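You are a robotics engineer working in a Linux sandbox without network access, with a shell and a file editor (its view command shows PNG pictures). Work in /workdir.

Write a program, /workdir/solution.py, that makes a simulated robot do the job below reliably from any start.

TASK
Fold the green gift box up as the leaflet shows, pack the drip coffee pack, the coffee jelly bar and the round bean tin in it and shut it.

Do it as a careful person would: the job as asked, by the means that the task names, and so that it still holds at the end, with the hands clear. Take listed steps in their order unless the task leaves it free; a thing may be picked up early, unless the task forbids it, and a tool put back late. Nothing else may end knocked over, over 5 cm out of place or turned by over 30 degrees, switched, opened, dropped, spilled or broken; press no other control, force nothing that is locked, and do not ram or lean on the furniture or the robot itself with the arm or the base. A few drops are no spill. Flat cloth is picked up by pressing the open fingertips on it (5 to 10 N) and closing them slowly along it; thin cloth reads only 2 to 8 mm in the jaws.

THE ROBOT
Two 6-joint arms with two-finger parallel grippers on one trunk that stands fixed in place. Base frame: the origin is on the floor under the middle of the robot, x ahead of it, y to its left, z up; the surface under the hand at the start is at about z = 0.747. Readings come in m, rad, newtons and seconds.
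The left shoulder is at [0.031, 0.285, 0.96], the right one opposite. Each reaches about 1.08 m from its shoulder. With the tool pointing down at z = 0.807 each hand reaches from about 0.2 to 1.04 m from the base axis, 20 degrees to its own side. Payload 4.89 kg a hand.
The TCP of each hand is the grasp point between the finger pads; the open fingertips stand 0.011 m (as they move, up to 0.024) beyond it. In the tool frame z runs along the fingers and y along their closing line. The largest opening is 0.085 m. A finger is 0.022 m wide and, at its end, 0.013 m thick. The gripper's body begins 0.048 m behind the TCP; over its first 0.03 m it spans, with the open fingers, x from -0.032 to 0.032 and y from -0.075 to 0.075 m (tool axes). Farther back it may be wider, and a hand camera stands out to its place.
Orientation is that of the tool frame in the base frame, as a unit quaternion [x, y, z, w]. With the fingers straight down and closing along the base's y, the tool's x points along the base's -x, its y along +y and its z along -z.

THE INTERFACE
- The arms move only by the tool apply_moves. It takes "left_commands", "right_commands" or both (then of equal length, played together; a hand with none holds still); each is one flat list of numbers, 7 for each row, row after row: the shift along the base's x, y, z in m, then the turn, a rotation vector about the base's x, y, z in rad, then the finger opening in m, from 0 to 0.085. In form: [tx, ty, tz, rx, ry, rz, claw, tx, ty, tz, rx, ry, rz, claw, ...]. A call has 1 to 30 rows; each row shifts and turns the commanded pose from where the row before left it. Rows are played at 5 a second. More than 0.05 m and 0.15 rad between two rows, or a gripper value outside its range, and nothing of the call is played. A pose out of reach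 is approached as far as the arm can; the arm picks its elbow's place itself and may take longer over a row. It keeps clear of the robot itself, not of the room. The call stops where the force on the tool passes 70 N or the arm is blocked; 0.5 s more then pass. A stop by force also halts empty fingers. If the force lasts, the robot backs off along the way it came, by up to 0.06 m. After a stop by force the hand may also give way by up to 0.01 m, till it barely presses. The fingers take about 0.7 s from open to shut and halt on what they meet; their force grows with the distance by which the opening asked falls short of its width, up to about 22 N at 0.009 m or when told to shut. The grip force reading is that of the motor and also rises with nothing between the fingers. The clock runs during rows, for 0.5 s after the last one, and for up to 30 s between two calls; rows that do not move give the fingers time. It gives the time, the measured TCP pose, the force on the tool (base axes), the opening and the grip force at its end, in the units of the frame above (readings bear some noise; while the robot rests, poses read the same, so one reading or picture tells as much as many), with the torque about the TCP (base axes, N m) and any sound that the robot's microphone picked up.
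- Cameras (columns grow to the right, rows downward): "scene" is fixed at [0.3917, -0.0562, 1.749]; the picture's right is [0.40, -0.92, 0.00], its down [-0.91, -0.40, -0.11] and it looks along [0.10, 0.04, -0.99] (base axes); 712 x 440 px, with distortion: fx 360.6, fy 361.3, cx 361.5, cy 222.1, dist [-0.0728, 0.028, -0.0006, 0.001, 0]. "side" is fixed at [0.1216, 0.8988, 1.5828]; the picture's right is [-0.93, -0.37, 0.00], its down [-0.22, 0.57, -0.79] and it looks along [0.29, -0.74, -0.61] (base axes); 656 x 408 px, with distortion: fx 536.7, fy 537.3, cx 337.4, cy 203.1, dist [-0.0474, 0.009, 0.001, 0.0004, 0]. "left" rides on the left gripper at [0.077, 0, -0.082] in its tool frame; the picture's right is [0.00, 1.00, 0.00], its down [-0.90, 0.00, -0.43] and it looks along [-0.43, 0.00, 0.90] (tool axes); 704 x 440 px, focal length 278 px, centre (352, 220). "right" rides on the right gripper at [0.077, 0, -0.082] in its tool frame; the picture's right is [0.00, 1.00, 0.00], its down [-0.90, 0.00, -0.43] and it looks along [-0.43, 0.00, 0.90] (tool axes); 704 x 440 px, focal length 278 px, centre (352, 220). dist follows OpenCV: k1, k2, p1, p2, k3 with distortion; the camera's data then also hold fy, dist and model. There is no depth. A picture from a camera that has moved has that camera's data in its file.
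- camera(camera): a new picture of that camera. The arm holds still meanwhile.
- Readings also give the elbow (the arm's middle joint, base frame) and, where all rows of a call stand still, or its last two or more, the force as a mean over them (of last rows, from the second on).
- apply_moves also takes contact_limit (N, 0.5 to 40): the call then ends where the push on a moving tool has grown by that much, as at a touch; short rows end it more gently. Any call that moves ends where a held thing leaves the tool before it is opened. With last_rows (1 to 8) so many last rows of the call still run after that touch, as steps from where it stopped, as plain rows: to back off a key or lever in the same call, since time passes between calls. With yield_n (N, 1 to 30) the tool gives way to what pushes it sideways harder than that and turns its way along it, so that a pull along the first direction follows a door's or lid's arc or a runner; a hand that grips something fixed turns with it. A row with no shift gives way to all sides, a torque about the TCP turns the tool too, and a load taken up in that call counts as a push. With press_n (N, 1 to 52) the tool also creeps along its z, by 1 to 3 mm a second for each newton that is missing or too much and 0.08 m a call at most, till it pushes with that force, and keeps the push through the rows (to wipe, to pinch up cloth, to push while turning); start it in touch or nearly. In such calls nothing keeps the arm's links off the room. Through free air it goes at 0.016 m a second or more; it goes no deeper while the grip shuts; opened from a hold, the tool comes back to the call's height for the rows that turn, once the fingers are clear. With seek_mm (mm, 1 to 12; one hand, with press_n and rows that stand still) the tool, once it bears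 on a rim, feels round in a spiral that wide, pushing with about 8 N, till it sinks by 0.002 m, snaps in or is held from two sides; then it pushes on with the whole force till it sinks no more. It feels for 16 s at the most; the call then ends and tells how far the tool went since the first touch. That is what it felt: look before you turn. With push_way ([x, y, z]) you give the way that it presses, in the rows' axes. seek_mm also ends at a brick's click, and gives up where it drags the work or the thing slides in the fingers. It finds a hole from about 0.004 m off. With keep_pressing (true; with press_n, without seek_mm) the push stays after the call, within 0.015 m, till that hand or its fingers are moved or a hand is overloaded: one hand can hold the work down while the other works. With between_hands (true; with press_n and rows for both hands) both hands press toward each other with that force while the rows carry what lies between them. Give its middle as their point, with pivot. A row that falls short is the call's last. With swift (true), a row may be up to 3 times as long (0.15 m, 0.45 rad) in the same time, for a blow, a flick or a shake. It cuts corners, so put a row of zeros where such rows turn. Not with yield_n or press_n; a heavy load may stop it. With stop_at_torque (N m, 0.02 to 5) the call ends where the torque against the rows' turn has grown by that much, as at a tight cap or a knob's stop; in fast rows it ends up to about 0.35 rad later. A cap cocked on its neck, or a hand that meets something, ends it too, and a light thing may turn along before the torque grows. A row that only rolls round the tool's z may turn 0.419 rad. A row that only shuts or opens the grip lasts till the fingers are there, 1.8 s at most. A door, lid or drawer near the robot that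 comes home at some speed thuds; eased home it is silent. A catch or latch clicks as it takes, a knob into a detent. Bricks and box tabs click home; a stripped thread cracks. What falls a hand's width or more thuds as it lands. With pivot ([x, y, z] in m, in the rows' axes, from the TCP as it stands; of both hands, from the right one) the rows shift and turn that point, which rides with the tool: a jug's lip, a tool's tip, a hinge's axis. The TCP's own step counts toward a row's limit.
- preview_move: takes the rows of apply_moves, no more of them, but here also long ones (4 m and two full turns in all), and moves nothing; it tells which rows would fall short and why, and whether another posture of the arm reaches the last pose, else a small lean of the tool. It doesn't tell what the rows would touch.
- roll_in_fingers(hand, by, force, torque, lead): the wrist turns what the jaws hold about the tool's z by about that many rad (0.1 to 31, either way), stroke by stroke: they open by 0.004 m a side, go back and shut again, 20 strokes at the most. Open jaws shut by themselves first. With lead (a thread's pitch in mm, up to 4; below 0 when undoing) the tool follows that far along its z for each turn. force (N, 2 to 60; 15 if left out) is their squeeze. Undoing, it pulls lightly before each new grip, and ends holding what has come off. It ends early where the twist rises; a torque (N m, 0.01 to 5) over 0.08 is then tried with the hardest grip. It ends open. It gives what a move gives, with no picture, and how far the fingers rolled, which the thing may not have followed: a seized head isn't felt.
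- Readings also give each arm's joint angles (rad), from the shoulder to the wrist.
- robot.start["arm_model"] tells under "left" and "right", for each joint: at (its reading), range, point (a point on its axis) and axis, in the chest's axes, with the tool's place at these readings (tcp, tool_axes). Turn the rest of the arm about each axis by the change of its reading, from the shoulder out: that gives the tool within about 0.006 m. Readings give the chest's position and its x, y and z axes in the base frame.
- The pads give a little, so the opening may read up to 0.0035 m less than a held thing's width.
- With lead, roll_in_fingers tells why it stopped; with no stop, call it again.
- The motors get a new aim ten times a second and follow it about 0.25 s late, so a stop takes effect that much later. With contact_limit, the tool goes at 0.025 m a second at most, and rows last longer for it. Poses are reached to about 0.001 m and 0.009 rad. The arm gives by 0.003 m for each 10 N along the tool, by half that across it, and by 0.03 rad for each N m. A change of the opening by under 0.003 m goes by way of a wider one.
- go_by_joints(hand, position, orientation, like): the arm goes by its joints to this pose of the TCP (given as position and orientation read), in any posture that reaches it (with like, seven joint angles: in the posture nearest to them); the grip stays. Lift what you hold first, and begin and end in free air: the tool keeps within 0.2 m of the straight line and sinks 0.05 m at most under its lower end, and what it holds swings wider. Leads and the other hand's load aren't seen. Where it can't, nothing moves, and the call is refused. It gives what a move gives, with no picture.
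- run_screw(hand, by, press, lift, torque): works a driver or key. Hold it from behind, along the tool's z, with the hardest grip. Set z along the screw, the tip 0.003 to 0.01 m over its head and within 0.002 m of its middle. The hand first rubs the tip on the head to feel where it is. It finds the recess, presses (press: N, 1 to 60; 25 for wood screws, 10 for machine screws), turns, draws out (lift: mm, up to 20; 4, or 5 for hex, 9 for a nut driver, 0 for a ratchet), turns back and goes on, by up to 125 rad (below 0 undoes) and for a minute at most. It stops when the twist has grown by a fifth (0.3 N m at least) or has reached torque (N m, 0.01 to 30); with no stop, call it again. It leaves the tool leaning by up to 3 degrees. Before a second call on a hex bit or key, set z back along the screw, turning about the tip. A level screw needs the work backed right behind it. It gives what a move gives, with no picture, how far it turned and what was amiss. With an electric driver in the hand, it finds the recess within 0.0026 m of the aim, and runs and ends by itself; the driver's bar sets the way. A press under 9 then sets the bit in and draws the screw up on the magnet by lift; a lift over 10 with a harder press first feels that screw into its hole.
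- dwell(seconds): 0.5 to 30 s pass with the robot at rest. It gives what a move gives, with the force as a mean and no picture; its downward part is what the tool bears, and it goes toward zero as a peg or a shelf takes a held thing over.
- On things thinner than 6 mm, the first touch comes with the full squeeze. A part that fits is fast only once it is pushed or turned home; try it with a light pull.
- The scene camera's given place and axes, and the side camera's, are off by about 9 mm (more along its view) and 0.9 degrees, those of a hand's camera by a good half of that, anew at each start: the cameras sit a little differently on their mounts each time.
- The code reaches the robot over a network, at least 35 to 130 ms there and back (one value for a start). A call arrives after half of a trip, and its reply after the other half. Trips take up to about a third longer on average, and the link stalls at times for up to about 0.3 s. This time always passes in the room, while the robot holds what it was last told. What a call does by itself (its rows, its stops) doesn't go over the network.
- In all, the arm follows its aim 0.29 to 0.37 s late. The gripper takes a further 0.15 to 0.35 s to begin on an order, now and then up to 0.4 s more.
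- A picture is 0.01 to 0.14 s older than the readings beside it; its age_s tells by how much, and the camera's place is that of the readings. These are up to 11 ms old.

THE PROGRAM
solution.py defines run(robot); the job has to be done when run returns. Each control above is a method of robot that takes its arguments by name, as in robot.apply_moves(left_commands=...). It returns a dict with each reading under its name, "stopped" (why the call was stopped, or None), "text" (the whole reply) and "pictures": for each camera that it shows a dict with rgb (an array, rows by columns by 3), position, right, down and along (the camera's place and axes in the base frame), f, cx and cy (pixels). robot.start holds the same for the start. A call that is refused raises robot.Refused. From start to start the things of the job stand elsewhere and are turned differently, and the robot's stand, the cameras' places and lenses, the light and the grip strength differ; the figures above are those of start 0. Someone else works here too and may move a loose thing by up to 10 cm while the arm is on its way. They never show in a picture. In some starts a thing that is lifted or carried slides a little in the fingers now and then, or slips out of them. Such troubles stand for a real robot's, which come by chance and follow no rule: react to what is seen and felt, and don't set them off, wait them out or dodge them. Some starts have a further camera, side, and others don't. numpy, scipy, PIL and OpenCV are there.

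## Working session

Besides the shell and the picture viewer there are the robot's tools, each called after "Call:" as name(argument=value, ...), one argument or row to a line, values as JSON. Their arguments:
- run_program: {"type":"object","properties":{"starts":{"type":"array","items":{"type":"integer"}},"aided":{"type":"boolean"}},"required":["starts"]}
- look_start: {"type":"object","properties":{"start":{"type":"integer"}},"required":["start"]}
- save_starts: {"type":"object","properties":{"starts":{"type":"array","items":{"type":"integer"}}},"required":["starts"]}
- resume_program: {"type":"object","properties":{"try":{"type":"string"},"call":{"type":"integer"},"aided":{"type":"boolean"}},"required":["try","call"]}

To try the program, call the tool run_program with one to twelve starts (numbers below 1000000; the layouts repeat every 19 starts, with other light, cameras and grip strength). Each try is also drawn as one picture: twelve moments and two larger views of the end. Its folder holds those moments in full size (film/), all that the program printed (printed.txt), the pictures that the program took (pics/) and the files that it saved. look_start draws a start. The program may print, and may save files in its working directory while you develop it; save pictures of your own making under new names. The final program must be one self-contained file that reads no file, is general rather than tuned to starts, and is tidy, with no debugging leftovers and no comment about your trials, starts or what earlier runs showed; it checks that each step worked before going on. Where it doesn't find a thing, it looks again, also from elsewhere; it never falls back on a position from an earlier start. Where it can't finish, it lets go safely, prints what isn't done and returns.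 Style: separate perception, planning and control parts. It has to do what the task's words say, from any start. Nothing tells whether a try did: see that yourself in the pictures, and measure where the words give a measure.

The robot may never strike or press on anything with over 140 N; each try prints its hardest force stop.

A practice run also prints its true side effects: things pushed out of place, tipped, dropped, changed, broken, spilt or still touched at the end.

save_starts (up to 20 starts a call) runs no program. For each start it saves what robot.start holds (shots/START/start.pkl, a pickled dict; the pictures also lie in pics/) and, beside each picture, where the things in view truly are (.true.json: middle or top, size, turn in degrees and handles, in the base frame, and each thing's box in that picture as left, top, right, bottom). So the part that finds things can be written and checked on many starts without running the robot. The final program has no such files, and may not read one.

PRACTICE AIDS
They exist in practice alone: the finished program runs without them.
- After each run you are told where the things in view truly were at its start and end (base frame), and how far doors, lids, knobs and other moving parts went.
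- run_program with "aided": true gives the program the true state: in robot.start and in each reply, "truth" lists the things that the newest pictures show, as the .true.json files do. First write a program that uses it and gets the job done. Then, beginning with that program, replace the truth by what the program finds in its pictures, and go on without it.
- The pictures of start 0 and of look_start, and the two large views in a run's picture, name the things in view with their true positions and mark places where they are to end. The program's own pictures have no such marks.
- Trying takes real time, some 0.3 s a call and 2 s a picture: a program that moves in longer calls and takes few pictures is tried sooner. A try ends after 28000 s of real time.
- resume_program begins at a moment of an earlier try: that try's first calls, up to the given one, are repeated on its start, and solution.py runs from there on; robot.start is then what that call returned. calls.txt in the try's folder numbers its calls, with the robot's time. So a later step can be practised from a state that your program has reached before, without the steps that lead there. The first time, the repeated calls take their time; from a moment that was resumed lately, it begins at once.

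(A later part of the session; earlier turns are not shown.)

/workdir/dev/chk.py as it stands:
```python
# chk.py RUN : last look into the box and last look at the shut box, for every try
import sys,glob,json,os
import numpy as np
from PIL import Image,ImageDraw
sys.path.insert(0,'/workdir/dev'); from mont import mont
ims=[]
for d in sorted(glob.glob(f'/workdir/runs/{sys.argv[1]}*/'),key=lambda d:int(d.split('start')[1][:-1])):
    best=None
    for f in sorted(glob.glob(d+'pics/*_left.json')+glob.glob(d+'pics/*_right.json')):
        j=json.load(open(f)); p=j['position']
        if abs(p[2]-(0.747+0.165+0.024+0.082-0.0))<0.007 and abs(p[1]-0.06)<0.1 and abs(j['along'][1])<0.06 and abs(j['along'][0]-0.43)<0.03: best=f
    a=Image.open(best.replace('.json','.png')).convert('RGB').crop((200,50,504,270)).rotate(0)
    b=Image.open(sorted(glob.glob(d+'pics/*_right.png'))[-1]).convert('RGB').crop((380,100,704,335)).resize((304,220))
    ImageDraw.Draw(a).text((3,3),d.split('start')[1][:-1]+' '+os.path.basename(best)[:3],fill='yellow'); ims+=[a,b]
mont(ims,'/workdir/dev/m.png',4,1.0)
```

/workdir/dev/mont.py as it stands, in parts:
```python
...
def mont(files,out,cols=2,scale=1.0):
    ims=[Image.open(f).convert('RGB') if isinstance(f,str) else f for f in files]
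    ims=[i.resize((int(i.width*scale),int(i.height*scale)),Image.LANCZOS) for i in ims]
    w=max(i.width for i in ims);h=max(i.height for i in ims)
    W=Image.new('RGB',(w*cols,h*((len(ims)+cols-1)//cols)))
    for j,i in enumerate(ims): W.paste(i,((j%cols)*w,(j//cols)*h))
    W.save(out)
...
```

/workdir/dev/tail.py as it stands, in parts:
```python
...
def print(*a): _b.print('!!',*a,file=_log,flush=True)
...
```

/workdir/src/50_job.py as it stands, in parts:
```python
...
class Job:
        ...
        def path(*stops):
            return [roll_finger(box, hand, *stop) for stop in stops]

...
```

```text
truly, at the start (base frame, m): green gift box middle [0.549, 0.041, 0.748], turned -150.0 degrees; drip coffee pack middle [0.638, 0.278, 0.758], turned 162.0 degrees; green gift box inside top [0.551, 0.038, 0.749], turned -150.0 degrees; coffee jelly bar middle [0.491, 0.367, 0.757], turned 136.0 degrees; round bean tin middle [0.599, -0.309, 0.758], turned 116.0 degrees; green gift box tuck flap middle [0.68, -0.181, 0.748], turned to -0.0 degrees (shut 90.0, open 0.0); green gift box lid middle [0.637, -0.109, 0.748], turned to -0.0 degrees (shut 90.0, open 0.0); green gift box left front ear middle [0.602, 0.173, 0.748], turned to -0.0 degrees (shut 90.0, open 0.0); green gift box right lid wing middle [0.546, -0.164, 0.748], turned to 0.0 degrees (shut 90.0, open 0.0); green gift box back wall middle [0.593, -0.034, 0.748], turned to -0.0 degrees (shut 90.0, open 0.0); green gift box right back ear middle [0.495, -0.09, 0.748], turned to 0.0 degrees (shut 90.0, open 0.0); green gift box left lid wing middle [0.73, -0.056, 0.748], turned to 0.0 degrees (shut 90.0, open 0.0); green gift box front wall middle [0.504, 0.117, 0.748], turned to 0.0 degrees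 (shut 90.0, open 0.0); green gift box left wall top middle [0.684, 0.121, 0.748], turned to 0.0 degrees (shut 90.0, open 0.0); green gift box left inner wall middle [0.713, 0.138, 0.748], turned to 0.0 degrees (shut 90.0, open 0.0); green gift box left outer wall middle [0.655, 0.104, 0.748], turned to -0.0 degrees (shut 90.0, open 0.0)
truly, at the end (base frame, m): green gift box middle [0.594, 0.063, 0.748], turned -90.0 degrees; green gift box inside top [0.598, 0.063, 0.749], turned -90.0 degrees; round bean tin middle [0.594, 0.054, 0.76], turned 117.0 degrees; green gift box right wall top middle [0.594, -0.026, 0.812], turned to 88.8 degrees (shut 90.0, open 0.0); green gift box left wall top middle [0.594, 0.151, 0.812], turned to 88.5 degrees (shut 90.0, open 0.0); green gift box right lid wing middle [0.594, -0.02, 0.787], turned to 89.1 degrees (shut 90.0, open 0.0); green gift box right outer wall middle [0.594, -0.028, 0.78], turned to 89.6 degrees (shut 90.0, open 0.0); green gift box left lid wing middle [0.595, 0.146, 0.787], turned to 89.1 degrees (shut 90.0, open 0.0); green gift box left outer wall middle [0.594, 0.154, 0.78], turned to 89.6 degrees (shut 90.0, open 0.0); green gift box right inner wall middle [0.594, -0.023, 0.781], turned to 90.6 degrees (shut 90.0, open 0.0); green gift box right back ear middle [0.625, -0.026, 0.778], turned to 89.5 degrees (shut 90.0, open 0.0); green gift box left inner wall middle [0.594, 0.149, 0.781], turned to 90.8 degrees (shut 90.0, open 0.0); green gift box right front ear middle [0.563, -0.026, 0.778], turned to 89.5 degrees (shut 90.0, open 0.0); green gift box left back ear middle [0.625, 0.151, 0.778], turned to 89.5 degrees (shut 90.0, open 0.0); green gift box lid middle [0.595, 0.063, 0.811],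 turned to 91.0 degrees (shut 90.0, open 0.0); green gift box back wall middle [0.65, 0.063, 0.78], turned to 90.3 degrees (shut 90.0, open 0.0)
truly, parts that move: green gift box tuck flap turns from 90 (shut) to 0 (open) degrees: -0 at the start, -0 to 135.2 on the way, 88.6 at the end; green gift box lid turns from 90 (shut) to 0 (open) degrees: -0 at the start, -7 to 91 on the way, 91 at the end; green gift box left front ear turns from 90 (shut) to 0 (open) degrees: -0 at the start, -0 to 136.4 on the way, 89.5 at the end; green gift box right lid wing turns from 90 (shut) to 0 (open) degrees: 0 at the start, -8.9 to 94.1 on the way, 89.1 at the end; green gift box back wall turns from 90 (shut) to 0 (open) degrees: -0 at the start, -0 to 134.2 on the way, 90.3 at the end; green gift box right back ear turns from 90 (shut) to 0 (open) degrees: 0 at the start, 0 to 141.4 on the way, 89.5 at the end; green gift box left lid wing turns from 90 (shut) to 0 (open) degrees: 0 at the start, 0 to 95.1 on the way, 89.1 at the end; green gift box front wall turns from 90 (shut) to 0 (open) degrees: 0 at the start, -25.9 to 136.9 on the way, 90 at the end
The box is folded, packed and shut.

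start 361: the program ran to its end; ended at 792 s after 520 calls; force stops 0; side effects: none; picture: runs/092_start361/film.png
truly, at the start (base frame, m): green gift box middle [0.391, -0.059, 0.748], turned -87.0 degrees; drip coffee pack middle [0.584, 0.166, 0.758], turned -165.0 degrees; green gift box inside top [0.395, -0.058, 0.749], turned -87.0 degrees; coffee jelly bar middle [0.552, 0.256, 0.757], turned 16.0 degrees; round bean tin middle [0.524, -0.28, 0.758], turned -25.0 degrees; green gift box right back ear middle [0.484, -0.167, 0.748], turned to 0.0 degrees (shut 90.0, open 0.0); green gift box right lid wing middle [0.573, -0.155, 0.748], turned to 0.0 degrees (shut 90.0, open 0.0); green gift box right wall top middle [0.4, -0.216, 0.748], turned to 0.0 degrees (shut 90.0, open 0.0); green gift box right outer wall middle [0.398, -0.181, 0.748], turned to -0.0 degrees (shut 90.0, open 0.0); green gift box right inner wall middle [0.402, -0.249, 0.748], turned to 0.0 degrees (shut 90.0, open 0.0); green gift box back wall middle [0.479, -0.054, 0.748], turned to -0.0 degrees (shut 90.0, open 0.0); green gift box lid middle [0.566, -0.049, 0.748], turned to -0.0 degrees (shut 90.0, open 0.0); green gift box tuck flap middle [0.649, -0.044, 0.748], turned to -0.0 degrees (shut 90.0, open 0.0); green gift box right front ear middle [0.312, -0.177, 0.748], turned to -0.0 degrees (shut 90.0, open 0.0); green gift box left lid wing middle [0.561, 0.058, 0.748], turned to 0.0 degrees (shut 90.0, open 0.0); leaflet middle [0.891, 0.027, 0.88], turned -88.0 degrees
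truly, at the end (base frame, m): green gift box middle [0.602, 0.027, 0.748], turned -93.0 degrees; drip coffee pack middle [0.608, 0.079, 0.76], turned 177.0 degrees; green gift box inside top [0.606, 0.027, 0.749], turned -93.0 degrees; coffee jelly bar middle [0.602, -0.031, 0.759], turned -4.0 degrees; round bean tin middle [0.601, 0.019, 0.76], turned -30.0 degrees; green gift box right wall top middle [0.597, -0.062, 0.812], turned to 88.3 degrees (shut 90.0, open 0.0); green gift box left wall top middle [0.606, 0.116, 0.812], turned to 88.5 degrees (shut 90.0, open 0.0); green gift box right lid wing middle [0.599, -0.056, 0.787], turned to 89.1 degrees (shut 90.0, open 0.0); green gift box right outer wall middle [0.597, -0.064, 0.78], turned to 89.6 degrees (shut 90.0, open 0.0); green gift box left lid wing middle [0.607, 0.11, 0.787], turned to 89.1 degrees (shut 90.0, open 0.0); green gift box right inner wall middle [0.598, -0.059, 0.781], turned to 91.0 degrees (shut 90.0, open 0.0); green gift box left outer wall middle [0.606, 0.118, 0.78], turned to 89.6 degrees (shut 90.0, open 0.0); green gift box right back ear middle [0.629, -0.063, 0.779], turned to 89.5 degrees (shut 90.0, open 0.0); green gift box left inner wall middle [0.606, 0.113, 0.781], turned to 90.9 degrees (shut 90.0, open 0.0); green gift box right front ear middle [0.566, -0.06, 0.778], turned to 89.5 degrees (shut 90.0, open 0.0); green gift box left front ear middle [0.575, 0.117, 0.778], turned to 89.5 degrees (shut 90.0, open 0.0)
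truly, parts that move: green gift box right back ear turns from 90 (shut) to 0 (open) degrees: 0 at the start, 0 to 141 on the way, 89.5 at the end; green gift box right lid wing turns from 90 (shut) to 0 (open) degrees: 0 at the start, -9.5 to 92.8 on the way, 89.1 at the end; green gift box right wall top turns from 90 (shut) to 0 (open) degrees: 0 at the start, -0.4 to 102.5 on the way, 88.3 at the end; green gift box right outer wall turns from 90 (shut) to 0 (open) degrees: -0 at the start, -0.3 to 90.6 on the way, 89.6 at the end; green gift box right inner wall turns from 90 (shut) to 0 (open) degrees: 0 at the start, 0 to 93.1 on the way, 91 at the end; green gift box back wall turns from 90 (shut) to 0 (open) degrees: -0 at the start, -0.1 to 135.2 on the way, 89.3 at the end; green gift box lid turns from 90 (shut) to 0 (open) degrees: -0 at the start, -7.8 to 91.4 on the way, 91.4 at the end; green gift box tuck flap turns from 90 (shut) to 0 (open) degrees: -0 at the start, -0 to 137.4 on the way, 88.2 at the end
The box is folded, packed and shut.

start 362: the program ran to its end; ended at 902 s after 565 calls; force stops 0; side effects: none; picture: runs/092_start362/film.png
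truly, at the start (base frame, m): green gift box middle [0.687, -0.023, 0.748], turned -108.0 degrees; drip coffee pack middle [0.653, 0.31, 0.758], turned 94.0 degrees; green gift box inside top [0.691, -0.024, 0.749], turned -108.0 degrees; coffee jelly bar middle [0.779, 0.296, 0.757], turned -14.0 degrees; round bean tin middle [0.582, -0.368, 0.758], turned -103.0 degrees; green gift box left inner wall middle [0.746, 0.159, 0.748], turned to 0.0 degrees (shut 90.0, open 0.0); green gift box left front ear middle [0.64, 0.111, 0.748], turned to -0.0 degrees (shut 90.0, open 0.0); green gift box left wall top middle [0.736, 0.126, 0.748], turned to 0.0 degrees (shut 90.0, open 0.0); green gift box right inner wall middle [0.628, -0.205, 0.748], turned to 0.0 degrees (shut 90.0, open 0.0); green gift box right wall top middle [0.639, -0.173, 0.748], turned to 0.0 degrees (shut 90.0, open 0.0); green gift box left outer wall middle [0.725, 0.094, 0.748], turned to -0.0 degrees (shut 90.0, open 0.0); green gift box right outer wall middle [0.649, -0.14, 0.748], turned to -0.0 degrees (shut 90.0, open 0.0); green gift box right front ear middle [0.57, -0.104, 0.748], turned to -0.0 degrees (shut 90.0, open 0.0); green gift box right back ear middle [0.735, -0.158, 0.748], turned to 0.0 degrees (shut 90.0, open 0.0); green gift box left back ear middle [0.804, 0.058, 0.748], turned to 0.0 degrees (shut 90.0, open 0.0); green gift box front wall middle [0.604, 0.004, 0.748], turned to 0.0 degrees (shut 90.0, open 0.0)
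truly, at the end (base frame, m): green gift box middle [0.558, 0.061, 0.748], turned -86.0 degrees; drip coffee pack middle [0.556, 0.119, 0.76], turned -176.0 degrees; green gift box inside top [0.562, 0.061, 0.749], turned -86.0 degrees; coffee jelly bar middle [0.567, -0.001, 0.759], turned 4.0 degrees; round bean tin middle [0.553, 0.061, 0.76], turned 106.0 degrees; green gift box left wall top middle [0.552, 0.15, 0.812], turned to 89.5 degrees (shut 90.0, open 0.0); green gift box right wall top middle [0.565, -0.027, 0.812], turned to 89.1 degrees (shut 90.0, open 0.0); green gift box left lid wing middle [0.547, 0.144, 0.804], turned to 88.3 degrees (shut 90.0, open 0.0); green gift box right lid wing middle [0.558, -0.022, 0.804], turned to 88.7 degrees (shut 90.0, open 0.0); green gift box left outer wall middle [0.552, 0.152, 0.78], turned to 89.6 degrees (shut 90.0, open 0.0); green gift box left inner wall middle [0.552, 0.147, 0.781], turned to 90.4 degrees (shut 90.0, open 0.0); green gift box left back ear middle [0.582, 0.152, 0.778], turned to 89.5 degrees (shut 90.0, open 0.0); green gift box right outer wall middle [0.565, -0.03, 0.78], turned to 89.6 degrees (shut 90.0, open 0.0); green gift box right front ear middle [0.533, -0.03, 0.779], turned to 89.5 degrees (shut 90.0, open 0.0); green gift box right inner wall middle [0.564, -0.025, 0.781], turned to 90.2 degrees (shut 90.0, open 0.0); green gift box left front ear middle [0.52, 0.147, 0.779], turned to 89.5 degrees (shut 90.0, open 0.0)
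truly, parts that move: green gift box left inner wall turns from 90 (shut) to 0 (open) degrees: 0 at the start, 0 to 96.8 on the way, 90.4 at the end; green gift box left front ear turns from 90 (shut) to 0 (open) degrees: -0 at the start, -0 to 136.2 on the way, 89.5 at the end; green gift box left wall top turns from 90 (shut) to 0 (open) degrees: 0 at the start, -0.2 to 101.2 on the way, 89.5 at the end; green gift box right inner wall turns from 90 (shut) to 0 (open) degrees: 0 at the start, 0 to 96.7 on the way, 90.2 at the end; green gift box right wall top turns from 90 (shut) to 0 (open) degrees: 0 at the start, -0.2 to 100.5 on the way, 89.1 at the end; green gift box left outer wall turns from 90 (shut) to 0 (open) degrees: -0 at the start, -0.5 to 91.7 on the way, 89.6 at the end; green gift box right outer wall turns from 90 (shut) to 0 (open) degrees: -0 at the start, -0.5 to 91.8 on the way, 89.6 at the end; green gift box right front ear turns from 90 (shut) to 0 (open) degrees: -0 at the start, -0 to 134.9 on the way, 89.5 at the end
Trouble: stopped in row 7 (right hand): the held thing left the tool.
Trouble: something keeps the lid from coming level.
Trouble: something keeps the lid from coming level.
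Trouble: something keeps the lid from coming level.
Trouble: the lid is not shut with its tuck flap inside.
Trouble: the lid is not shut with its tuck flap inside.
Trouble: the lid is not shut with its tuck flap inside.
Could not shut the lid: it failed at every try.
Not done: shut the lid.

start 363: the program ran to its end; ended at 755 s after 482 calls; force stops 0; side effects: none; picture: runs/092_start363/film.png
truly, at the start (base frame, m): green gift box middle [0.577, 0.059, 0.748], turned -86.0 degrees; drip coffee pack middle [0.732, 0.291, 0.758], turned 34.0 degrees; green gift box inside top [0.581, 0.059, 0.749], turned -86.0 degrees; coffee jelly bar middle [0.576, 0.313, 0.758], turned 148.0 degrees; round bean tin middle [0.675, -0.263, 0.758], turned 147.0 degrees; green gift box right inner wall middle [0.591, -0.132, 0.748], turned to -0.0 degrees (shut 90.0, open 0.0); green gift box right wall top middle [0.589, -0.098, 0.748], turned to -0.0 degrees (shut 90.0, open 0.0); green gift box right back ear middle [0.671, -0.048, 0.748], turned to 0.0 degrees (shut 90.0, open 0.0); green gift box right lid wing middle [0.76, -0.034, 0.748], turned to 0.0 degrees (shut 90.0, open 0.0); leaflet middle [0.909, -0.41, 0.88], turned -90.0 degrees; green gift box right outer wall middle [0.586, -0.064, 0.748], turned to -0.0 degrees (shut 90.0, open 0.0); green gift box left inner wall middle [0.562, 0.249, 0.748], turned to -0.0 degrees (shut 90.0, open 0.0); green gift box left wall top middle [0.565, 0.215, 0.748], turned to -0.0 degrees (shut 90.0, open 0.0); green gift box left outer wall middle [0.567, 0.181, 0.748], turned to -0.0 degrees (shut 90.0, open 0.0); green gift box left front ear middle [0.482, 0.165, 0.748], turned to -0.0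 degrees (shut 90.0, open 0.0); green gift box right front ear middle [0.499, -0.061, 0.748], turned to -0.0 degrees (shut 90.0, open 0.0)
truly, at the end (base frame, m): green gift box middle [0.593, 0.059, 0.748], turned -91.0 degrees; drip coffee pack middle [0.595, 0.108, 0.76], turned -1.0 degrees; green gift box inside top [0.597, 0.059, 0.749], turned -91.0 degrees; coffee jelly bar middle [0.593, 0.002, 0.759], turned 179.0 degrees; round bean tin middle [0.592, 0.049, 0.76], turned 145.0 degrees; green gift box right wall top middle [0.592, -0.03, 0.812], turned to 89.0 degrees (shut 90.0, open 0.0); green gift box left wall top middle [0.594, 0.148, 0.812], turned to 88.3 degrees (shut 90.0, open 0.0); green gift box right lid wing middle [0.591, -0.024, 0.789], turned to 89.0 degrees (shut 90.0, open 0.0); green gift box right outer wall middle [0.592, -0.032, 0.78], turned to 89.6 degrees (shut 90.0, open 0.0); green gift box left lid wing middle [0.593, 0.142, 0.789], turned to 89.0 degrees (shut 90.0, open 0.0); green gift box right inner wall middle [0.592, -0.027, 0.781], turned to 90.4 degrees (shut 90.0, open 0.0); green gift box left outer wall middle [0.594, 0.15, 0.78], turned to 89.6 degrees (shut 90.0, open 0.0); green gift box right front ear middle [0.561, -0.029, 0.778], turned to 89.5 degrees (shut 90.0, open 0.0); green gift box right back ear middle [0.623, -0.03, 0.778], turned to 89.5 degrees (shut 90.0, open 0.0); green gift box left inner wall middle [0.594, 0.145, 0.781], turned to 91.0 degrees (shut 90.0, open 0.0); green gift box left front ear middle [0.562, 0.148, 0.778], turned to 89.5 degrees (shut 90.0, open 0.0)
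truly, parts that move: green gift box right inner wall turns from 90 (shut) to 0 (open) degrees: -0 at the start, -0 to 99.2 on the way, 90.4 at the end; green gift box right wall top turns from 90 (shut) to 0 (open) degrees: -0 at the start, -0.1 to 97.2 on the way, 89 at the end; green gift box right back ear turns from 90 (shut) to 0 (open) degrees: 0 at the start, 0 to 138 on the way, 89.5 at the end; green gift box right lid wing turns from 90 (shut) to 0 (open) degrees: 0 at the start, -11.1 to 92.9 on the way, 89 at the end; green gift box right outer wall turns from 90 (shut) to 0 (open) degrees: -0 at the start, -0 to 91.1 on the way, 89.6 at the end; green gift box left inner wall turns from 90 (shut) to 0 (open) degrees: -0 at the start, -0 to 103.7 on the way, 91 at the end; green gift box left wall top turns from 90 (shut) to 0 (open) degrees: -0 at the start, -0 to 102 on the way, 88.3 at the end; green gift box left outer wall turns from 90 (shut) to 0 (open) degrees: -0 at the start, -0 to 90.3 on the way, 89.6 at the end
Trouble: something keeps the lid from coming level.
The box is folded, packed and shut.
```

```bash
cd /workdir; python3 dev/chk.py 092; cat > /tmp/mm.py <<'E'
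import sys,glob,os
from PIL import Image,ImageDraw
sys.path.insert(0,'/workdir/dev'); from mont import mont
run,a,b,cams,cols=sys.argv[1],int(sys.argv[2]),int(sys.argv[3]),sys.argv[4].split(','),int(sys.argv[5])
fs=sorted(glob.glob(f'/workdir/runs/{run}/pics/*.png'))
fs=[f for f in fs if a<=int(os.path.basename(f)[:3])<=b and any(c in os.path.basename(f) for c in cams)]
ims=[]
for f in fs:
    im=Image.open(f).convert('RGB').resize((352,220)); ImageDraw.Draw(im).text((3,3),os.path.basename(f),fill='yellow'); ims.append(im)
mont(ims,'/workdir/dev/m2.png',cols,1.0); print(len(ims))
E
cp /tmp/mm.py dev/mm.py; python3 dev/mm.py 092_start362 415 600 right 5; grep -v camera runs/092_start362/calls.txt | tail -95 | awk '{printf "%s:%s:%s ", $1,$2,substr($4,1,2)}'
```

```text
20
432:622.7:ap 433:623.6:ap 434:625.5:ap 438:630.3:ap 439:633.0:ap 440:640.5:dw 441:641.6:ap 442:643.5:ap 443:645.3:ap 444:648.8:ap 448:656.2:ap 449:657.8:ap 450:666.3:dw 451:667.4:ap 452:668.3:ap 453:671.4:ap 454:674.9:dw 458:680.1:ap 459:681.8:ap 460:687.4:dw 461:689.4:ap 462:692.7:ap 463:695.0:ap 464:696.2:ap 465:697.3:ap 466:699.2:ap 467:700.0:ap 471:705.0:ap 472:706.3:ap 473:709.0:ap 474:710.0:ap 475:718.6:dw 476:719.8:ap 477:720.7:ap 478:723.7:ap 479:727.3:dw 483:732.5:ap 484:734.2:ap 485:739.8:dw 486:742.1:ap 487:745.3:ap 488:747.8:ap 489:749.1:ap 490:750.2:ap 491:752.1:ap 492:753.0:ap 496:758.0:ap 497:759.3:ap 498:761.5:ap 499:762.6:ap 500:771.1:dw 501:772.3:ap 502:773.1:ap 503:776.2:ap 504:779.8:dw 508:785.7:ap 509:787.2:ap 510:792.8:dw 511:795.0:ap 512:798.3:ap 513:800.5:ap 514:801.9:ap 515:803.0:ap 516:805.1:ap 517:805.9:ap 521:811.6:ap 522:812.9:ap 523:815.6:ap 524:816.7:ap 525:825.3:dw 526:826.4:ap 527:827.3:ap 528:830.4:ap 529:833.9:dw 533:836.7:ap 537:842.2:ap 538:843.4:ap 539:845.5:ap 540:849.6:ap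 541:858.1:dw 542:859.2:ap 543:860.1:ap 544:863.2:ap 545:866.7:dw 549:869.8:ap 553:875.4:ap 554:876.7:ap 555:878.8:ap 556:881.7:ap 557:890.2:dw 558:891.3:ap 559:892.2:ap 560:895.3:ap 561:898.8:dw 565:901.7:ap 
```

View /workdir/dev/m.png

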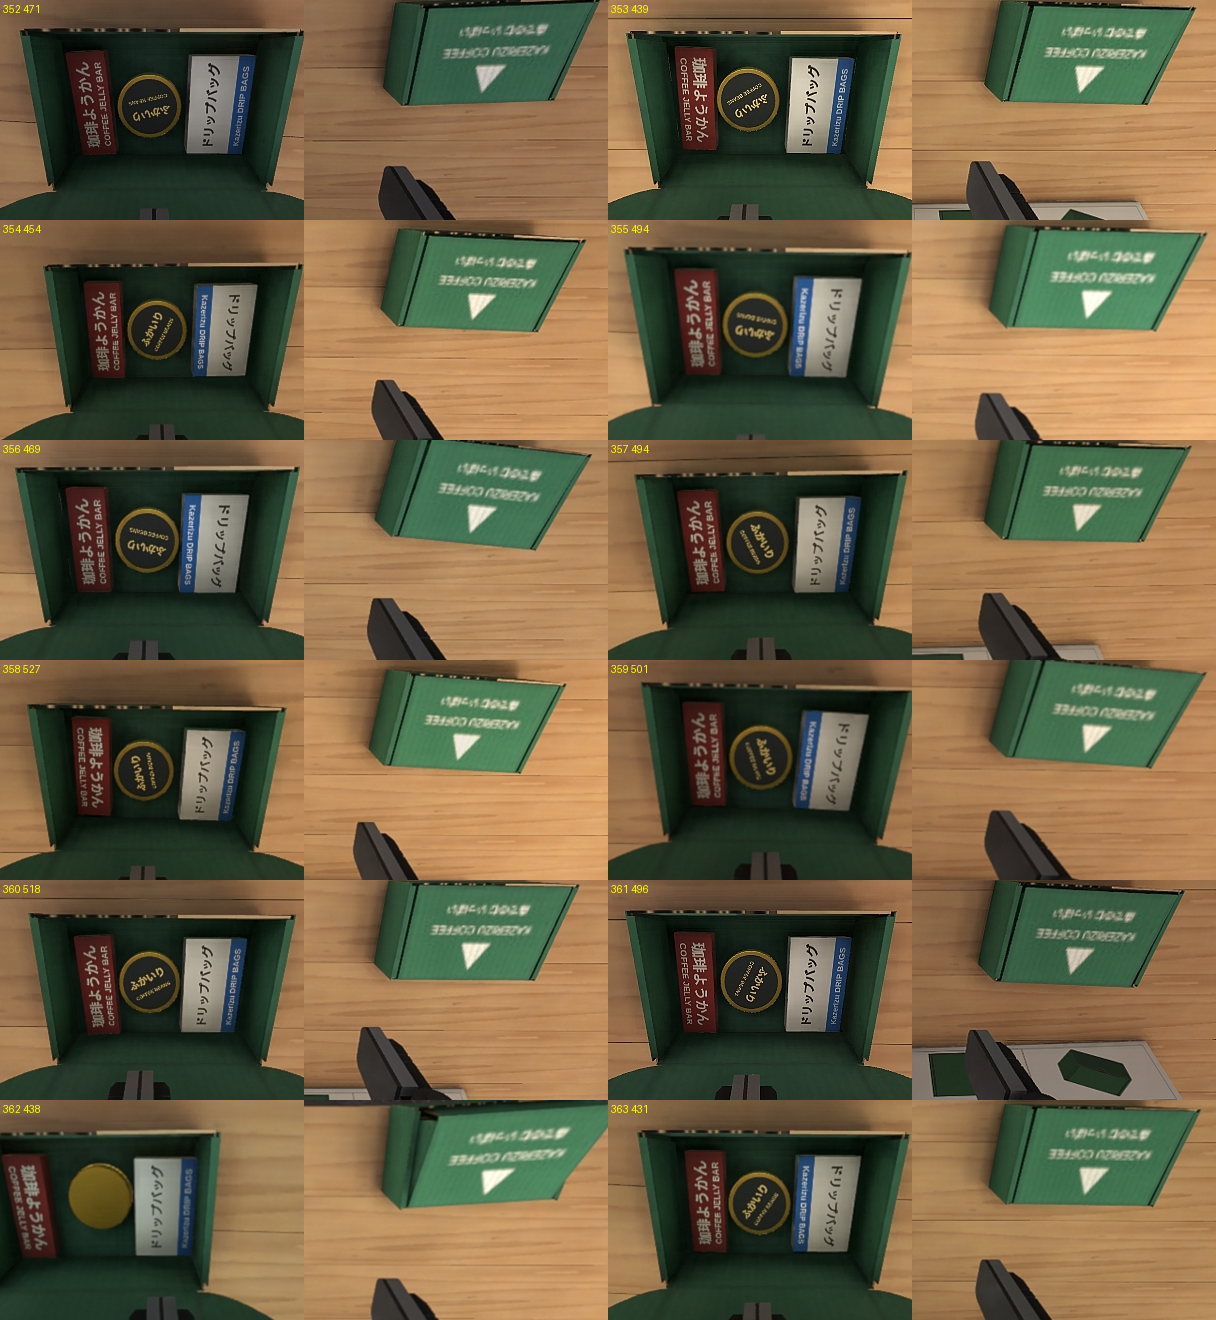

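View /workdir/dev/m2.png

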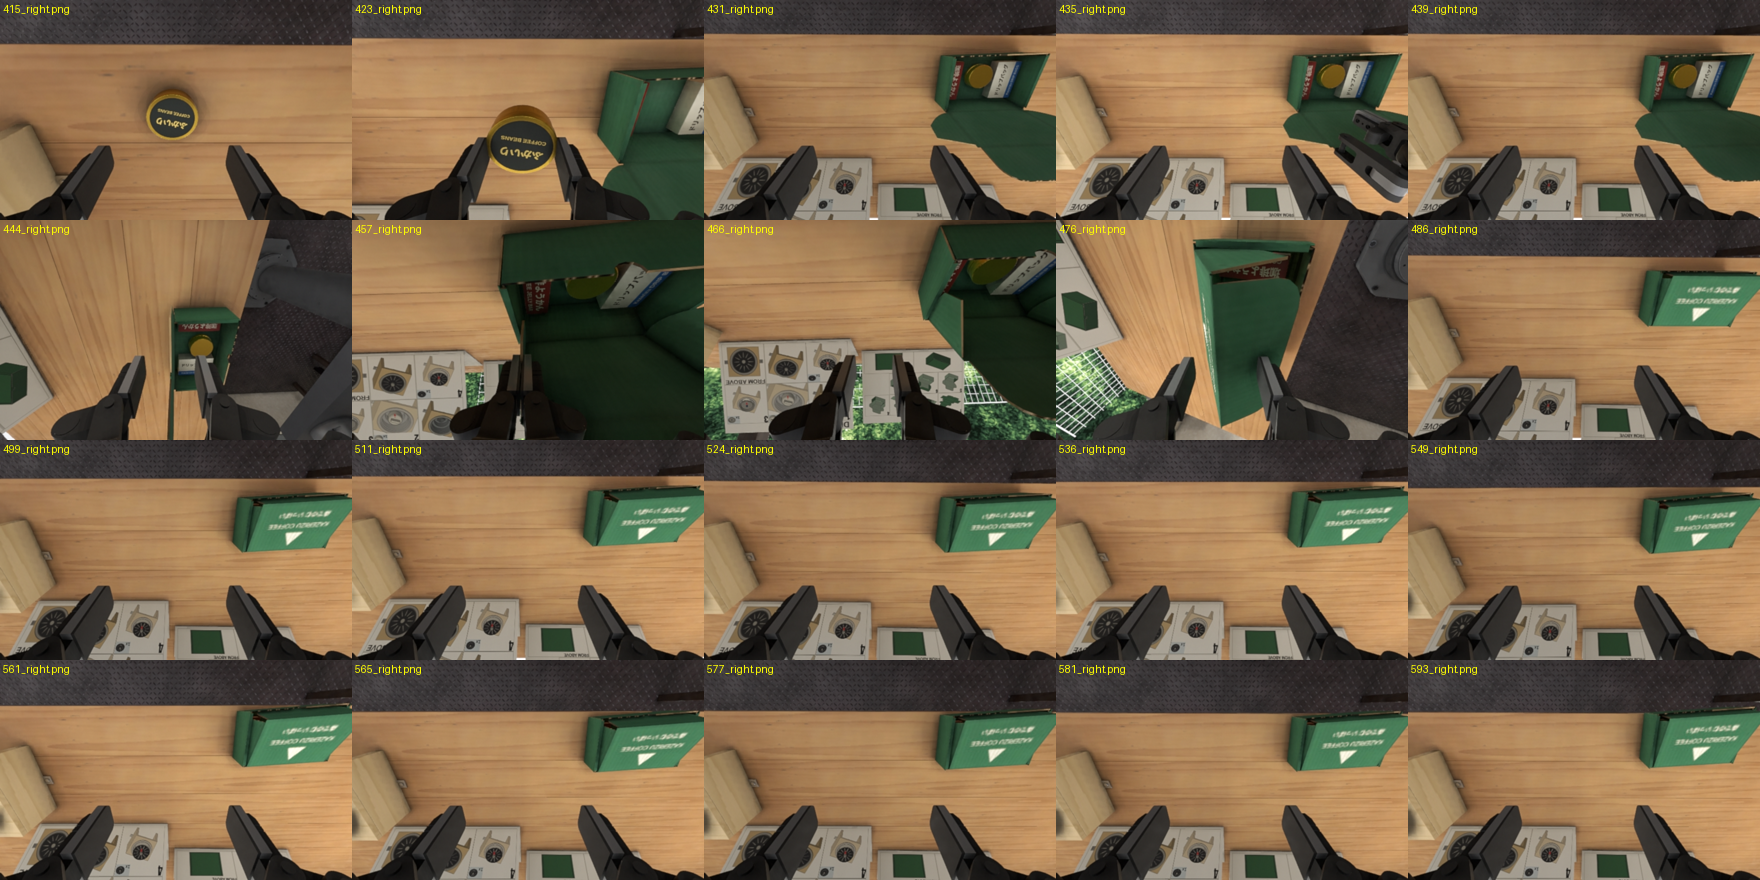

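```bash
cd /workdir; cat dev/inbox.py; sed -n 1,58p src/10_model.py; grep -n "def leaning" -A8 src/30_plan.py; grep -v camera runs/092_start358/calls.txt | head -120 | awk '{printf "%s:%s:%s ", $1,$2,substr($4,1,2)}'; echo; grep -v camera runs/092_start357/calls.txt | head -120 | awk '{printf "%s:%s:%s ", $1,$2,substr($4,1,2)}'
```

```text
# inbox.py RUN... : goods in the box frame at each look into the box, from the pictures alone
exec(open('/workdir/dev/off.py').read())
from multiprocessing import Pool
def load(f,mounts):
    p=json.load(open(f[:-4]+'.json')); p['rgb']=cv2.imread(f)[...,::-1].copy(); n=f[:-4].split('_')[-1]
    return View(n,p,mounts.setdefault(n,np.zeros(6))),p
def one(d):
    files=sorted((f for f in glob.glob(d+'pics/*.png') if not os.path.basename(f).startswith('000')),key=lambda f:int(os.path.basename(f).split('_')[0]))
    mounts={}; n=10 if any('side' in f for f in files[:10]) else 9
    e=Eyes.__new__(Eyes); vs=[load(f,mounts)[0] for f in files[:n]]; e.mounts=mounts; e.calibrate(vs)
    folds={k:90 for k in PANELS if k not in LID_PARTS and k!='floor'}; folds['back']=86
    out=[d.split('/')[-2]]; box=None
    for i,f in enumerate(files):
        if f[:-4].split('_')[-1] not in HANDS: continue
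        j=json.load(open(f[:-4]+'.json')); p=j['position']
        if abs(p[2]-1.018)<0.007 and abs(p[1]-0.06)<0.12 and abs(j['along'][1])<0.08 and abs(j['along'][0]-0.43)<0.03 and i>60:
            k=i-(1 if 'left' in f else 2); views=[load(g,mounts)[0] for g in files[k:k+3]]
            if box is None: box=Box(p[0]+0.077-0.02,p[1],0,folds)
            b,ag,_=fit_box(views,box,())
            if ag<0.55: b,ag,_=fit_box(views,box,(),True)
            box=b; v=[views[i-k]]; s=''
            for kind in GOODS:
                g=find_good(v,kind,around(b,FLOOR_V),False,0.12)
                if g is not None and is_in_box(g,b):
                    l=b.local(g.centre)*1e3; fr=min(b.local(g.faces()[0])[:,0])*1e3
                    s+=f" {kind.name.split()[-2][:3]}({l[0]:.1f},{l[1]:.1f}"+("" if kind.is_round else f",{wrap(g.yaw-b.yaw,180):.0f}|{fr:.0f}")+")"
            if s: out.append(f"  {os.path.basename(f)[:5]}{s}")
    return out
ds=[d for r in sys.argv[1:] for d in sorted(glob.glob(f'/workdir/runs/{r}*/'))]
with Pool(4) as P:
    for o in P.map(one,ds): print('\n'.join(o) if len(ds)<3 else o[0]+o[-2]+' ->'+o[-1])
# ======================================================================================
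# Models of the things
# ======================================================================================

HALF_CARD = 0.00075
FLOOR_U, FLOOR_V = 0.056, 0.0905        # the floor's creases
EAR_V = 0.0885                          # the ears' creases
FRONT_U = 0.1195                        # the front wall's free edge
LID_U, TUCK_U = 0.12, 0.23              # the creases of the lid and the tuck flap
WING_V, WING_DEPTH = 0.0825, 0.056      # the wings' creases, and how far a folded wing reaches from the lid's back
EAR_TOP = 0.064                         # the height of the ears once the walls stand


def mirrored(outline, along_u=1, along_v=1):
    return [(u * along_u, v * along_v) for u, v in outline]


def both_sides(outline):
    return outline + mirrored(outline, 1, -1)[::-1]


def strip(start, end, half_start, half_end):
    return [(-half_start, start), (half_start, start), (half_end, end), (-half_end, end)]


def cut_pattern():
    """The blank. Panel name -> (parent, a point on its crease, the crease's axis, its outline)."""
    ear = [(0.058, EAR_V), (0.058, 0.135), (0.061, 0.139), (0.1018, 0.139), (0.1165, 0.114), (0.1172, EAR_V)]
    wing = [(0.1225, WING_V), (0.125, 0.096), (0.134, 0.110), (0.1475, 0.1228), (0.169, 0.137), (0.204, 0.137),
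            (0.2248, WING_V)]
    front = [(-FLOOR_U, EAR_V), (-FRONT_U, EAR_V), (-FRONT_U, 0.012), (-0.1095, 0.007)]
    tuck = [(TUCK_U, 0.0775), (0.267, 0.0775), (0.2778, 0.0742), (0.2847, 0.0665), (0.287, 0.056)]
    panels = {
        "floor": (None, 0 * U, U, both_sides([(-FLOOR_U, FLOOR_V), (FLOOR_U, FLOOR_V)])),
        "front": ("floor", -FLOOR_U * U, V, both_sides(front)),
        "back": ("floor", FLOOR_U * U, -V, both_sides([(FLOOR_U, EAR_V), (LID_U, EAR_V)])),
        "lid": ("back", LID_U * U, -V, both_sides([(LID_U, WING_V), (TUCK_U, WING_V)])),
        "tuck": ("lid", TUCK_U * U, -V, both_sides(tuck)),
    }
    for side, s in SIDE.items():
        for name, parent, crease, outline in (
                ("front ear", "front", EAR_V, mirrored(ear, -1)),
                ("back ear", "back", EAR_V, ear),
                ("wing", "lid", WING_V, wing),
                ("outer", "floor", FLOOR_V, strip(FLOOR_V, 0.1545, 0.056, 0.056)),
                ("bridge", f"{side} outer", 0.1545, strip(0.1545, 0.1595, 0.053, 0.053)),
                ("inner", f"{side} bridge", 0.1595, strip(0.1595, 0.2212, 0.053, 0.0505))):
            panels[f"{side} {name}"] = (parent, s * crease * V, s * U, mirrored(outline, 1, s))
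    return {name: (*joint, np.array([(u, v, 0) for u, v in outline])) for name, (*joint, outline) in panels.items()}


PANELS = cut_pattern()
PLACE = ("x", "y", "yaw")


def turn_matrix(axis, angle):
    return cv2.Rodrigues(axis * np.radians(angle))[0]

15:def leaning(hand, out=0.0, back=0.0, roll=0.0):
16-    """Fingers down, with the hand leaning to its own side and to -u. A roll of 90 has the camera outside."""
17-    return turn(V, -back) * turn(U, -SIDE[hand] * out) * turn(Z, -SIDE[hand] * roll) * DOWN
18-
19-
20-def standoff(rot, normal):
21-    """How far the shut fingertips stay from a panel's middle plane when they touch it on the side `normal`."""
22-    return float((rot.apply(FINGERS) @ -normal).max()) + HALF_CARD
23-
1:3.0:ap 4:7.1:ap 6:10.4:ap 9:15.4:ap 11:18.1:ap 19:27.0:ap 21:28.5:ap 23:30.5:ap 24:32.2:ap 25:34.1:ap 26:35.2:ap 27:38.2:ap 28:41.2:ap 29:43.3:ap 30:44.4:ap 31:45.5:ap 32:47.2:ap 39:51.3:ap 41:52.8:ap 43:54.2:ap 44:55.8:ap 45:57.9:ap 46:59.0:ap 47:60.1:ap 48:63.1:ap 49:65.0:ap 50:66.3:ap 51:67.4:ap 52:68.9:ap 59:73.9:ap 61:75.5:ap 63:76.8:ap 64:78.5:ap 65:80.5:ap 66:81.6:ap 67:84.1:ap 68:87.2:ap 69:89.3:ap 70:90.3:ap 71:91.4:ap 72:93.1:ap 79:97.7:ap 83:99.7:ap 84:100.5:ap 85:102.6:ap 86:103.7:ap 87:105.2:ap 88:106.3:ap 89:107.4:ap 90:108.3:go 91:110.0:ap 92:111.0:ap 93:111.9:go 94:113.6:ap 95:115.5:ap 99:118.8:ap 103:120.7:ap 104:121.6:ap 105:123.7:ap 106:124.8:ap 107:126.3:ap 108:128.6:ap 109:133.1:dw 110:134.2:ap 111:135.2:ap 112:136.1:go 116:137.9:ap 117:138.8:ap 118:140.8:ap 119:142.0:ap 120:143.4:ap 121:145.7:ap 122:150.3:dw 123:151.4:ap 124:152.2:ap 125:153.1:go 129:155.1:ap 130:155.9:ap 131:158.0:ap 132:159.1:ap 133:160.6:ap 134:164.1:ap 135:168.6:dw 136:169.7:ap 137:170.6:ap 138:171.5:go 142:173.4:ap 143:174.3:ap 144:176.4:ap 145:179.3:ap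 146:182.9:dw 147:184.0:ap 148:185.0:ap 149:186.0:go 150:187.3:ap 151:189.4:ap 155:192.1:ap 156:195.0:ap 160:197.7:ap 161:200.0:ap 162:201.2:ap 166:204.9:ap 167:206.8:ap 168:208.0:ap 169:209.1:ap 170:212.1:ap 171:213.4:ap 175:218.1:ap 179:220.7:ap 180:223.0:ap 181:224.4:ap 185:229.1:ap 186:230.4:ap 187:231.3:ap 188:233.3:ap 189:236.8:ap 190:246.4:dw 191:248.5:ap 192:249.4:ap 193:250.2:go 
1:3.1:ap 4:7.3:ap 6:9.9:ap 9:14.2:ap 11:17.0:ap 19:24.3:ap 21:25.8:ap 23:27.9:ap 24:29.6:ap 25:31.7:ap 26:32.9:ap 27:33.8:ap 28:36.8:ap 29:39.0:ap 30:40.1:ap 31:41.2:ap 32:42.8:ap 39:48.5:ap 41:50.2:ap 43:52.3:ap 44:54.0:ap 45:56.1:ap 46:57.3:ap 47:60.0:ap 48:63.0:ap 49:65.0:ap 50:66.3:ap 51:67.4:ap 52:68.9:ap 59:74.3:ap 63:76.7:ap 64:77.6:ap 65:79.7:ap 66:80.8:ap 67:82.4:ap 68:84.7:ap 69:89.3:dw 70:90.4:ap 71:91.3:ap 72:92.3:go 76:94.0:ap 77:95.0:ap 78:97.1:ap 79:98.2:ap 80:99.7:ap 81:103.3:ap 82:107.9:dw 83:109.0:ap 84:109.9:ap 85:110.8:go 89:112.8:ap 90:113.7:ap 91:115.9:ap 92:118.8:ap 93:122.4:dw 94:123.5:ap 95:124.4:ap 96:125.3:go 97:126.7:ap 98:128.8:ap 102:132.0:ap 103:135.3:ap 107:138.1:ap 108:140.6:ap 109:141.9:ap 113:145.6:ap 114:147.7:ap 115:148.8:ap 116:149.9:ap 117:153.1:ap 118:154.4:ap 122:159.2:ap 126:162.0:ap 127:164.3:ap 128:165.6:ap 132:170.1:ap 133:171.4:ap 134:172.3:ap 135:174.5:ap 136:178.0:ap 137:187.6:dw 138:189.8:ap 139:190.7:ap 140:191.6:go 141:193.3:ap 142:196.7:ap 143:198.8:ap 147:202.4:ap 148:212.1:dw 149:214.4:ap 150:216.5:ap 151:217.6:ap 152:218.7:ap 153:221.8:ap 157:227.2:ap 161:229.9:ap 162:232.0:ap 163:233.0:ap 167:236.4:ap 168:238.5:ap 169:240.8:ap 170:248.4:dw 171:250.1:ap 172:254.0:ap 173:257.8:ap 174:265.4:dw 175:267.4:ap 176:268.5:ap 177:270.2:ap 181:274.1:ap 182:275.2:ap 183:276.4:ap 184:279.5:ap 185:283.1:ap 189:285.9:ap 190:288.0:ap 191:288.9:ap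 195:292.1:ap 196:294.4:ap 197:296.7:ap 
```

```bash
cd /workdir && sed -n '/def place_blank/,/def raise_side/p' src/50_job.py; sed -n '/^# ---- The front/,/^def front_grip/p' src/30_plan.py | head -70
```

```text
    def place_blank(self):
        """Slides and turns the blank by its front wall to where both hands can work on it."""
        goal = self.layout.folding_place(self.box)
        route = self.layout.route(self.box, goal)
        hand = "left" if np.mean([stop.point(-FLOOR_U, 0, 0)[1] for stop in route]) > goal.y else "right"
        span = route[-1].yaw - route[0].yaw
        roll = min((-90, 90), key=lambda roll: abs(wrap(self.box.yaw - SIDE[hand] * roll) + span / 2))
        self.arms.go(OTHER[hand], lookout(goal, OTHER[hand], 0.33))
        self.hold_front(hand, 90, out=0, roll=roll)
        self.slide(self.layout.route(self.box, goal))
        self.expect({"front": 55})
        self.look("front")
        check(distance(self.box, goal) < 0.03 and abs(self.box.yaw) < 5, "the blank did not arrive")

    def slide(self, route):
        """Takes the box by its pinched front wall through these places, and lets go."""
        grip = self.arms.aim[self.holder]
        self.arms.go(self.holder, [carried(grip, self.box, stop) for stop in route], speed=0.08, spin=25)
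        self.box = replace(self.box, x=route[-1].x, y=route[-1].y, yaw=wrap(route[-1].yaw))
        self.let_front_go()
        self.park()

    def fold_walls(self):
        """Sets both creases by folding them far past upright and waiting, since the card springs back. The back
        crease is folded by carrying the floor over it while the lid is held flat."""
        arms, hand, other = self.arms, "right", "left"
        self.hold_front(hand, 90)
        if self.box.value("back") < 50:
            arms.go(other, lid_hold(self.box, other).shifted(0.13 * Z))
            arms.hold_down(other, lid_hold(self.box, other), 15)
            flip = floor_flip(self.box, hand)
            arms.go(hand, flip, speed=0.15)
            arms.wait(9)
            arms.go(hand, flip[:6:-1], speed=0.15)
            arms.lift_off(other)
            arms.shift(other, vec(0, 0.15, 0.12))
            self.park(other)
            arms.go(hand, flip[6::-1], speed=0.15)
            self.check_hold()
            self.expect({"back": 60})
            self.look("back")
        overfold = [front_grip(self.box, hand, wall) for wall in (90, 105, 120, 136.5)]
        arms.go(hand, overfold, speed=0.1)
        arms.wait(9)
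        arms.go(hand, overfold[::-1], speed=0.1)
        self.let_front_go()
        self.expect({"front": 80})
        self.look("front", "back")
        check(self.box.value("front") > 70 and self.box.value("back") > 48, "the walls did not stay up")

    # ---- The side walls

    def fold_ears(self, hand):
        arms, s = self.arms, SIDE[hand]
        self.hold_front(OTHER[hand], 80)
        ears = {wall: f"{hand} {wall} ear" for wall in ("front", "back")}
        arms.go(hand, self.box.hand((-0.05, s * 0.22, 0.2), DOWN))
        for wall, ear in ears.items():
            if self.box.value(ear) < 65:
                sweep, way = ear_sweep(self.box, hand, wall), self.box.way
                arms.go(hand, [sweep[0].shifted(way(0, s * 0.07, 0.09)), sweep[0].shifted(way(0, s * 0.045, 0.015)),
                               sweep[0]])
                arms.go(hand, sweep[1:], speed=0.1)
                arms.wait(7)
                arms.go(hand, [sweep[-2], sweep[-3], sweep[-3].shifted(way(0, s * 0.02, 0.005)),
                               sweep[-3].shifted(way(-0.02, s * 0.06, 0.07))])
                self.expect({ear: 80})
        arms.shift(hand, 0.08 * Z)
        self.park(hand)
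        self.look(*ears.values(), "back")
        check(all(self.box.value(ear) >= 65 for ear in ears.values()), f"the {hand} ears did not stay in")

    def raise_side(self, hand):
# ---- The front and the back wall

LIFT_V = 0.035                          # beside the notch in the front wall's edge


def floor_hold(box, hand, v):
    """A fingertip on the floor, in line with the other hand's push on the front wall and leaning away from it."""
    away = unit(box.way(0.6, 0, 0) + SIDE[hand] * V)
    rot = turn(np.cross(Z, away), 32) * DOWN
    return Pose(box.point(0.032, v, HALF_CARD + standoff(rot, Z)), rot)


def edge_finger(box, v, u, z, back=0.0):
    """The shut fingers in front of the front wall, with their leading edge at (u, z)."""
    rot = turn(V, -back) * DOWN
    return box.hand(vec(u, v, z) + rot.apply(0.011 * U), rot)


def edge_ramp(box, v, top):
    """Pushes against the flat wall's edge and rises with it. The finger gains on the edge's arc all the way, so
    the blank slides a little under the holding hand and the push that carries the edge up never slackens."""
    length = FRONT_U - FLOOR_U
    gains = {-0.004: 0.0045, 0.004: 0.007, 0.012: 0.008, 0.02: 0.009, 0.031: 0.0105, 0.042: 0.011}
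    return [edge_finger(box, v, gain - FLOOR_U - np.sqrt(length ** 2 - z ** 2), z)
            for z, gain in gains.items() if z <= top]


def wall_push(box, v):
    """From under the lifted edge until the front wall is past upright."""
    arc = ((0.075, 4, 0), (0.064, 4, 0), (0.057, 12, 3), (0.057, 25, 7), (0.057, 38, 11), (0.055, 52, 15),
           (0.048, 68, 15), (0.045, 85, 15), (0.045, 100, 15))
    return [edge_finger(box, v, -FLOOR_U - radius * cos(angle), radius * sin(angle), back)
            for radius, angle, back in arc]


def front_grip(box, hand, wall, floor=0.0, width=0.0, height=0.03, out=30, roll=-90):
```

```bash
cd /workdir && sed -e 's/fr=min(b.local(g.faces()\[0\])\[:,0\])\*1e3/fr=max(abs(b.local(g.faces()[0])[:,1]))*1e3/' -e 's/|{fr:.0f}/|{fr:.1f}/' -e "s/o\[0\]+o\[-2\]+' ->'+o\[-1\]/o[0]+o[-1]/" dev/inbox.py > dev/inbox2.py; time python3 dev/inbox2.py 092; cat > solution.py <<'E'
def run(robot):
    print(robot.start['text'][:1500])
E
```

```text
092_start352  471_r cof(1.8,52.2,-0|78.5) jel(1.1,-59.7,4|78.5) bea(3.1,-8.9)
092_start353  439_r cof(4.4,50.4,1|77.2) jel(-1.5,-59.9,-3|78.1) bea(-2.9,-12.6)
092_start354  454_r cof(0.9,51.5,3|79.7) jel(3.5,-60.5,2|78.1) bea(-1.3,-10.5)
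092_start355  494_r cof(4.1,51.1,0|77.2) jel(3.9,-59.6,1|76.0) bea(1.8,-9.6)
092_start356  469_r cof(4.9,49.4,1|76.2) jel(2.7,-59.1,-1|75.8) bea(-0.0,-7.8)
092_start357  494_r cof(3.7,53.6,-2|80.7) jel(1.2,-61.0,1|77.6) bea(-0.8,-10.0)
092_start358  527_r cof(2.8,53.7,-1|80.6) jel(-2.2,-58.8,-0|75.0) bea(-1.9,-9.9)
092_start359  501_r cof(4.6,50.4,-3|78.4) jel(2.3,-61.1,2|78.8) bea(0.2,-11.2)
092_start360  518_r cof(2.8,49.8,-1|76.2) jel(4.2,-56.7,3|75.0) bea(-2.1,-9.2)
092_start361  496_r cof(3.0,52.3,1|78.9) jel(4.1,-59.1,-0|75.3) bea(0.3,-8.0)
092_start362  438_l cof(3.6,56.1,-2|83.5) jel(4.0,-62.5,1|79.3) bea(-7.5,-0.9)
092_start363  431_r cof(2.9,49.7,0|76.0) jel(3.4,-57.5,1|74.0) bea(0.1,-9.5)
real	1m35.821s
user	3m2.948s
sys	0m1.536s
```

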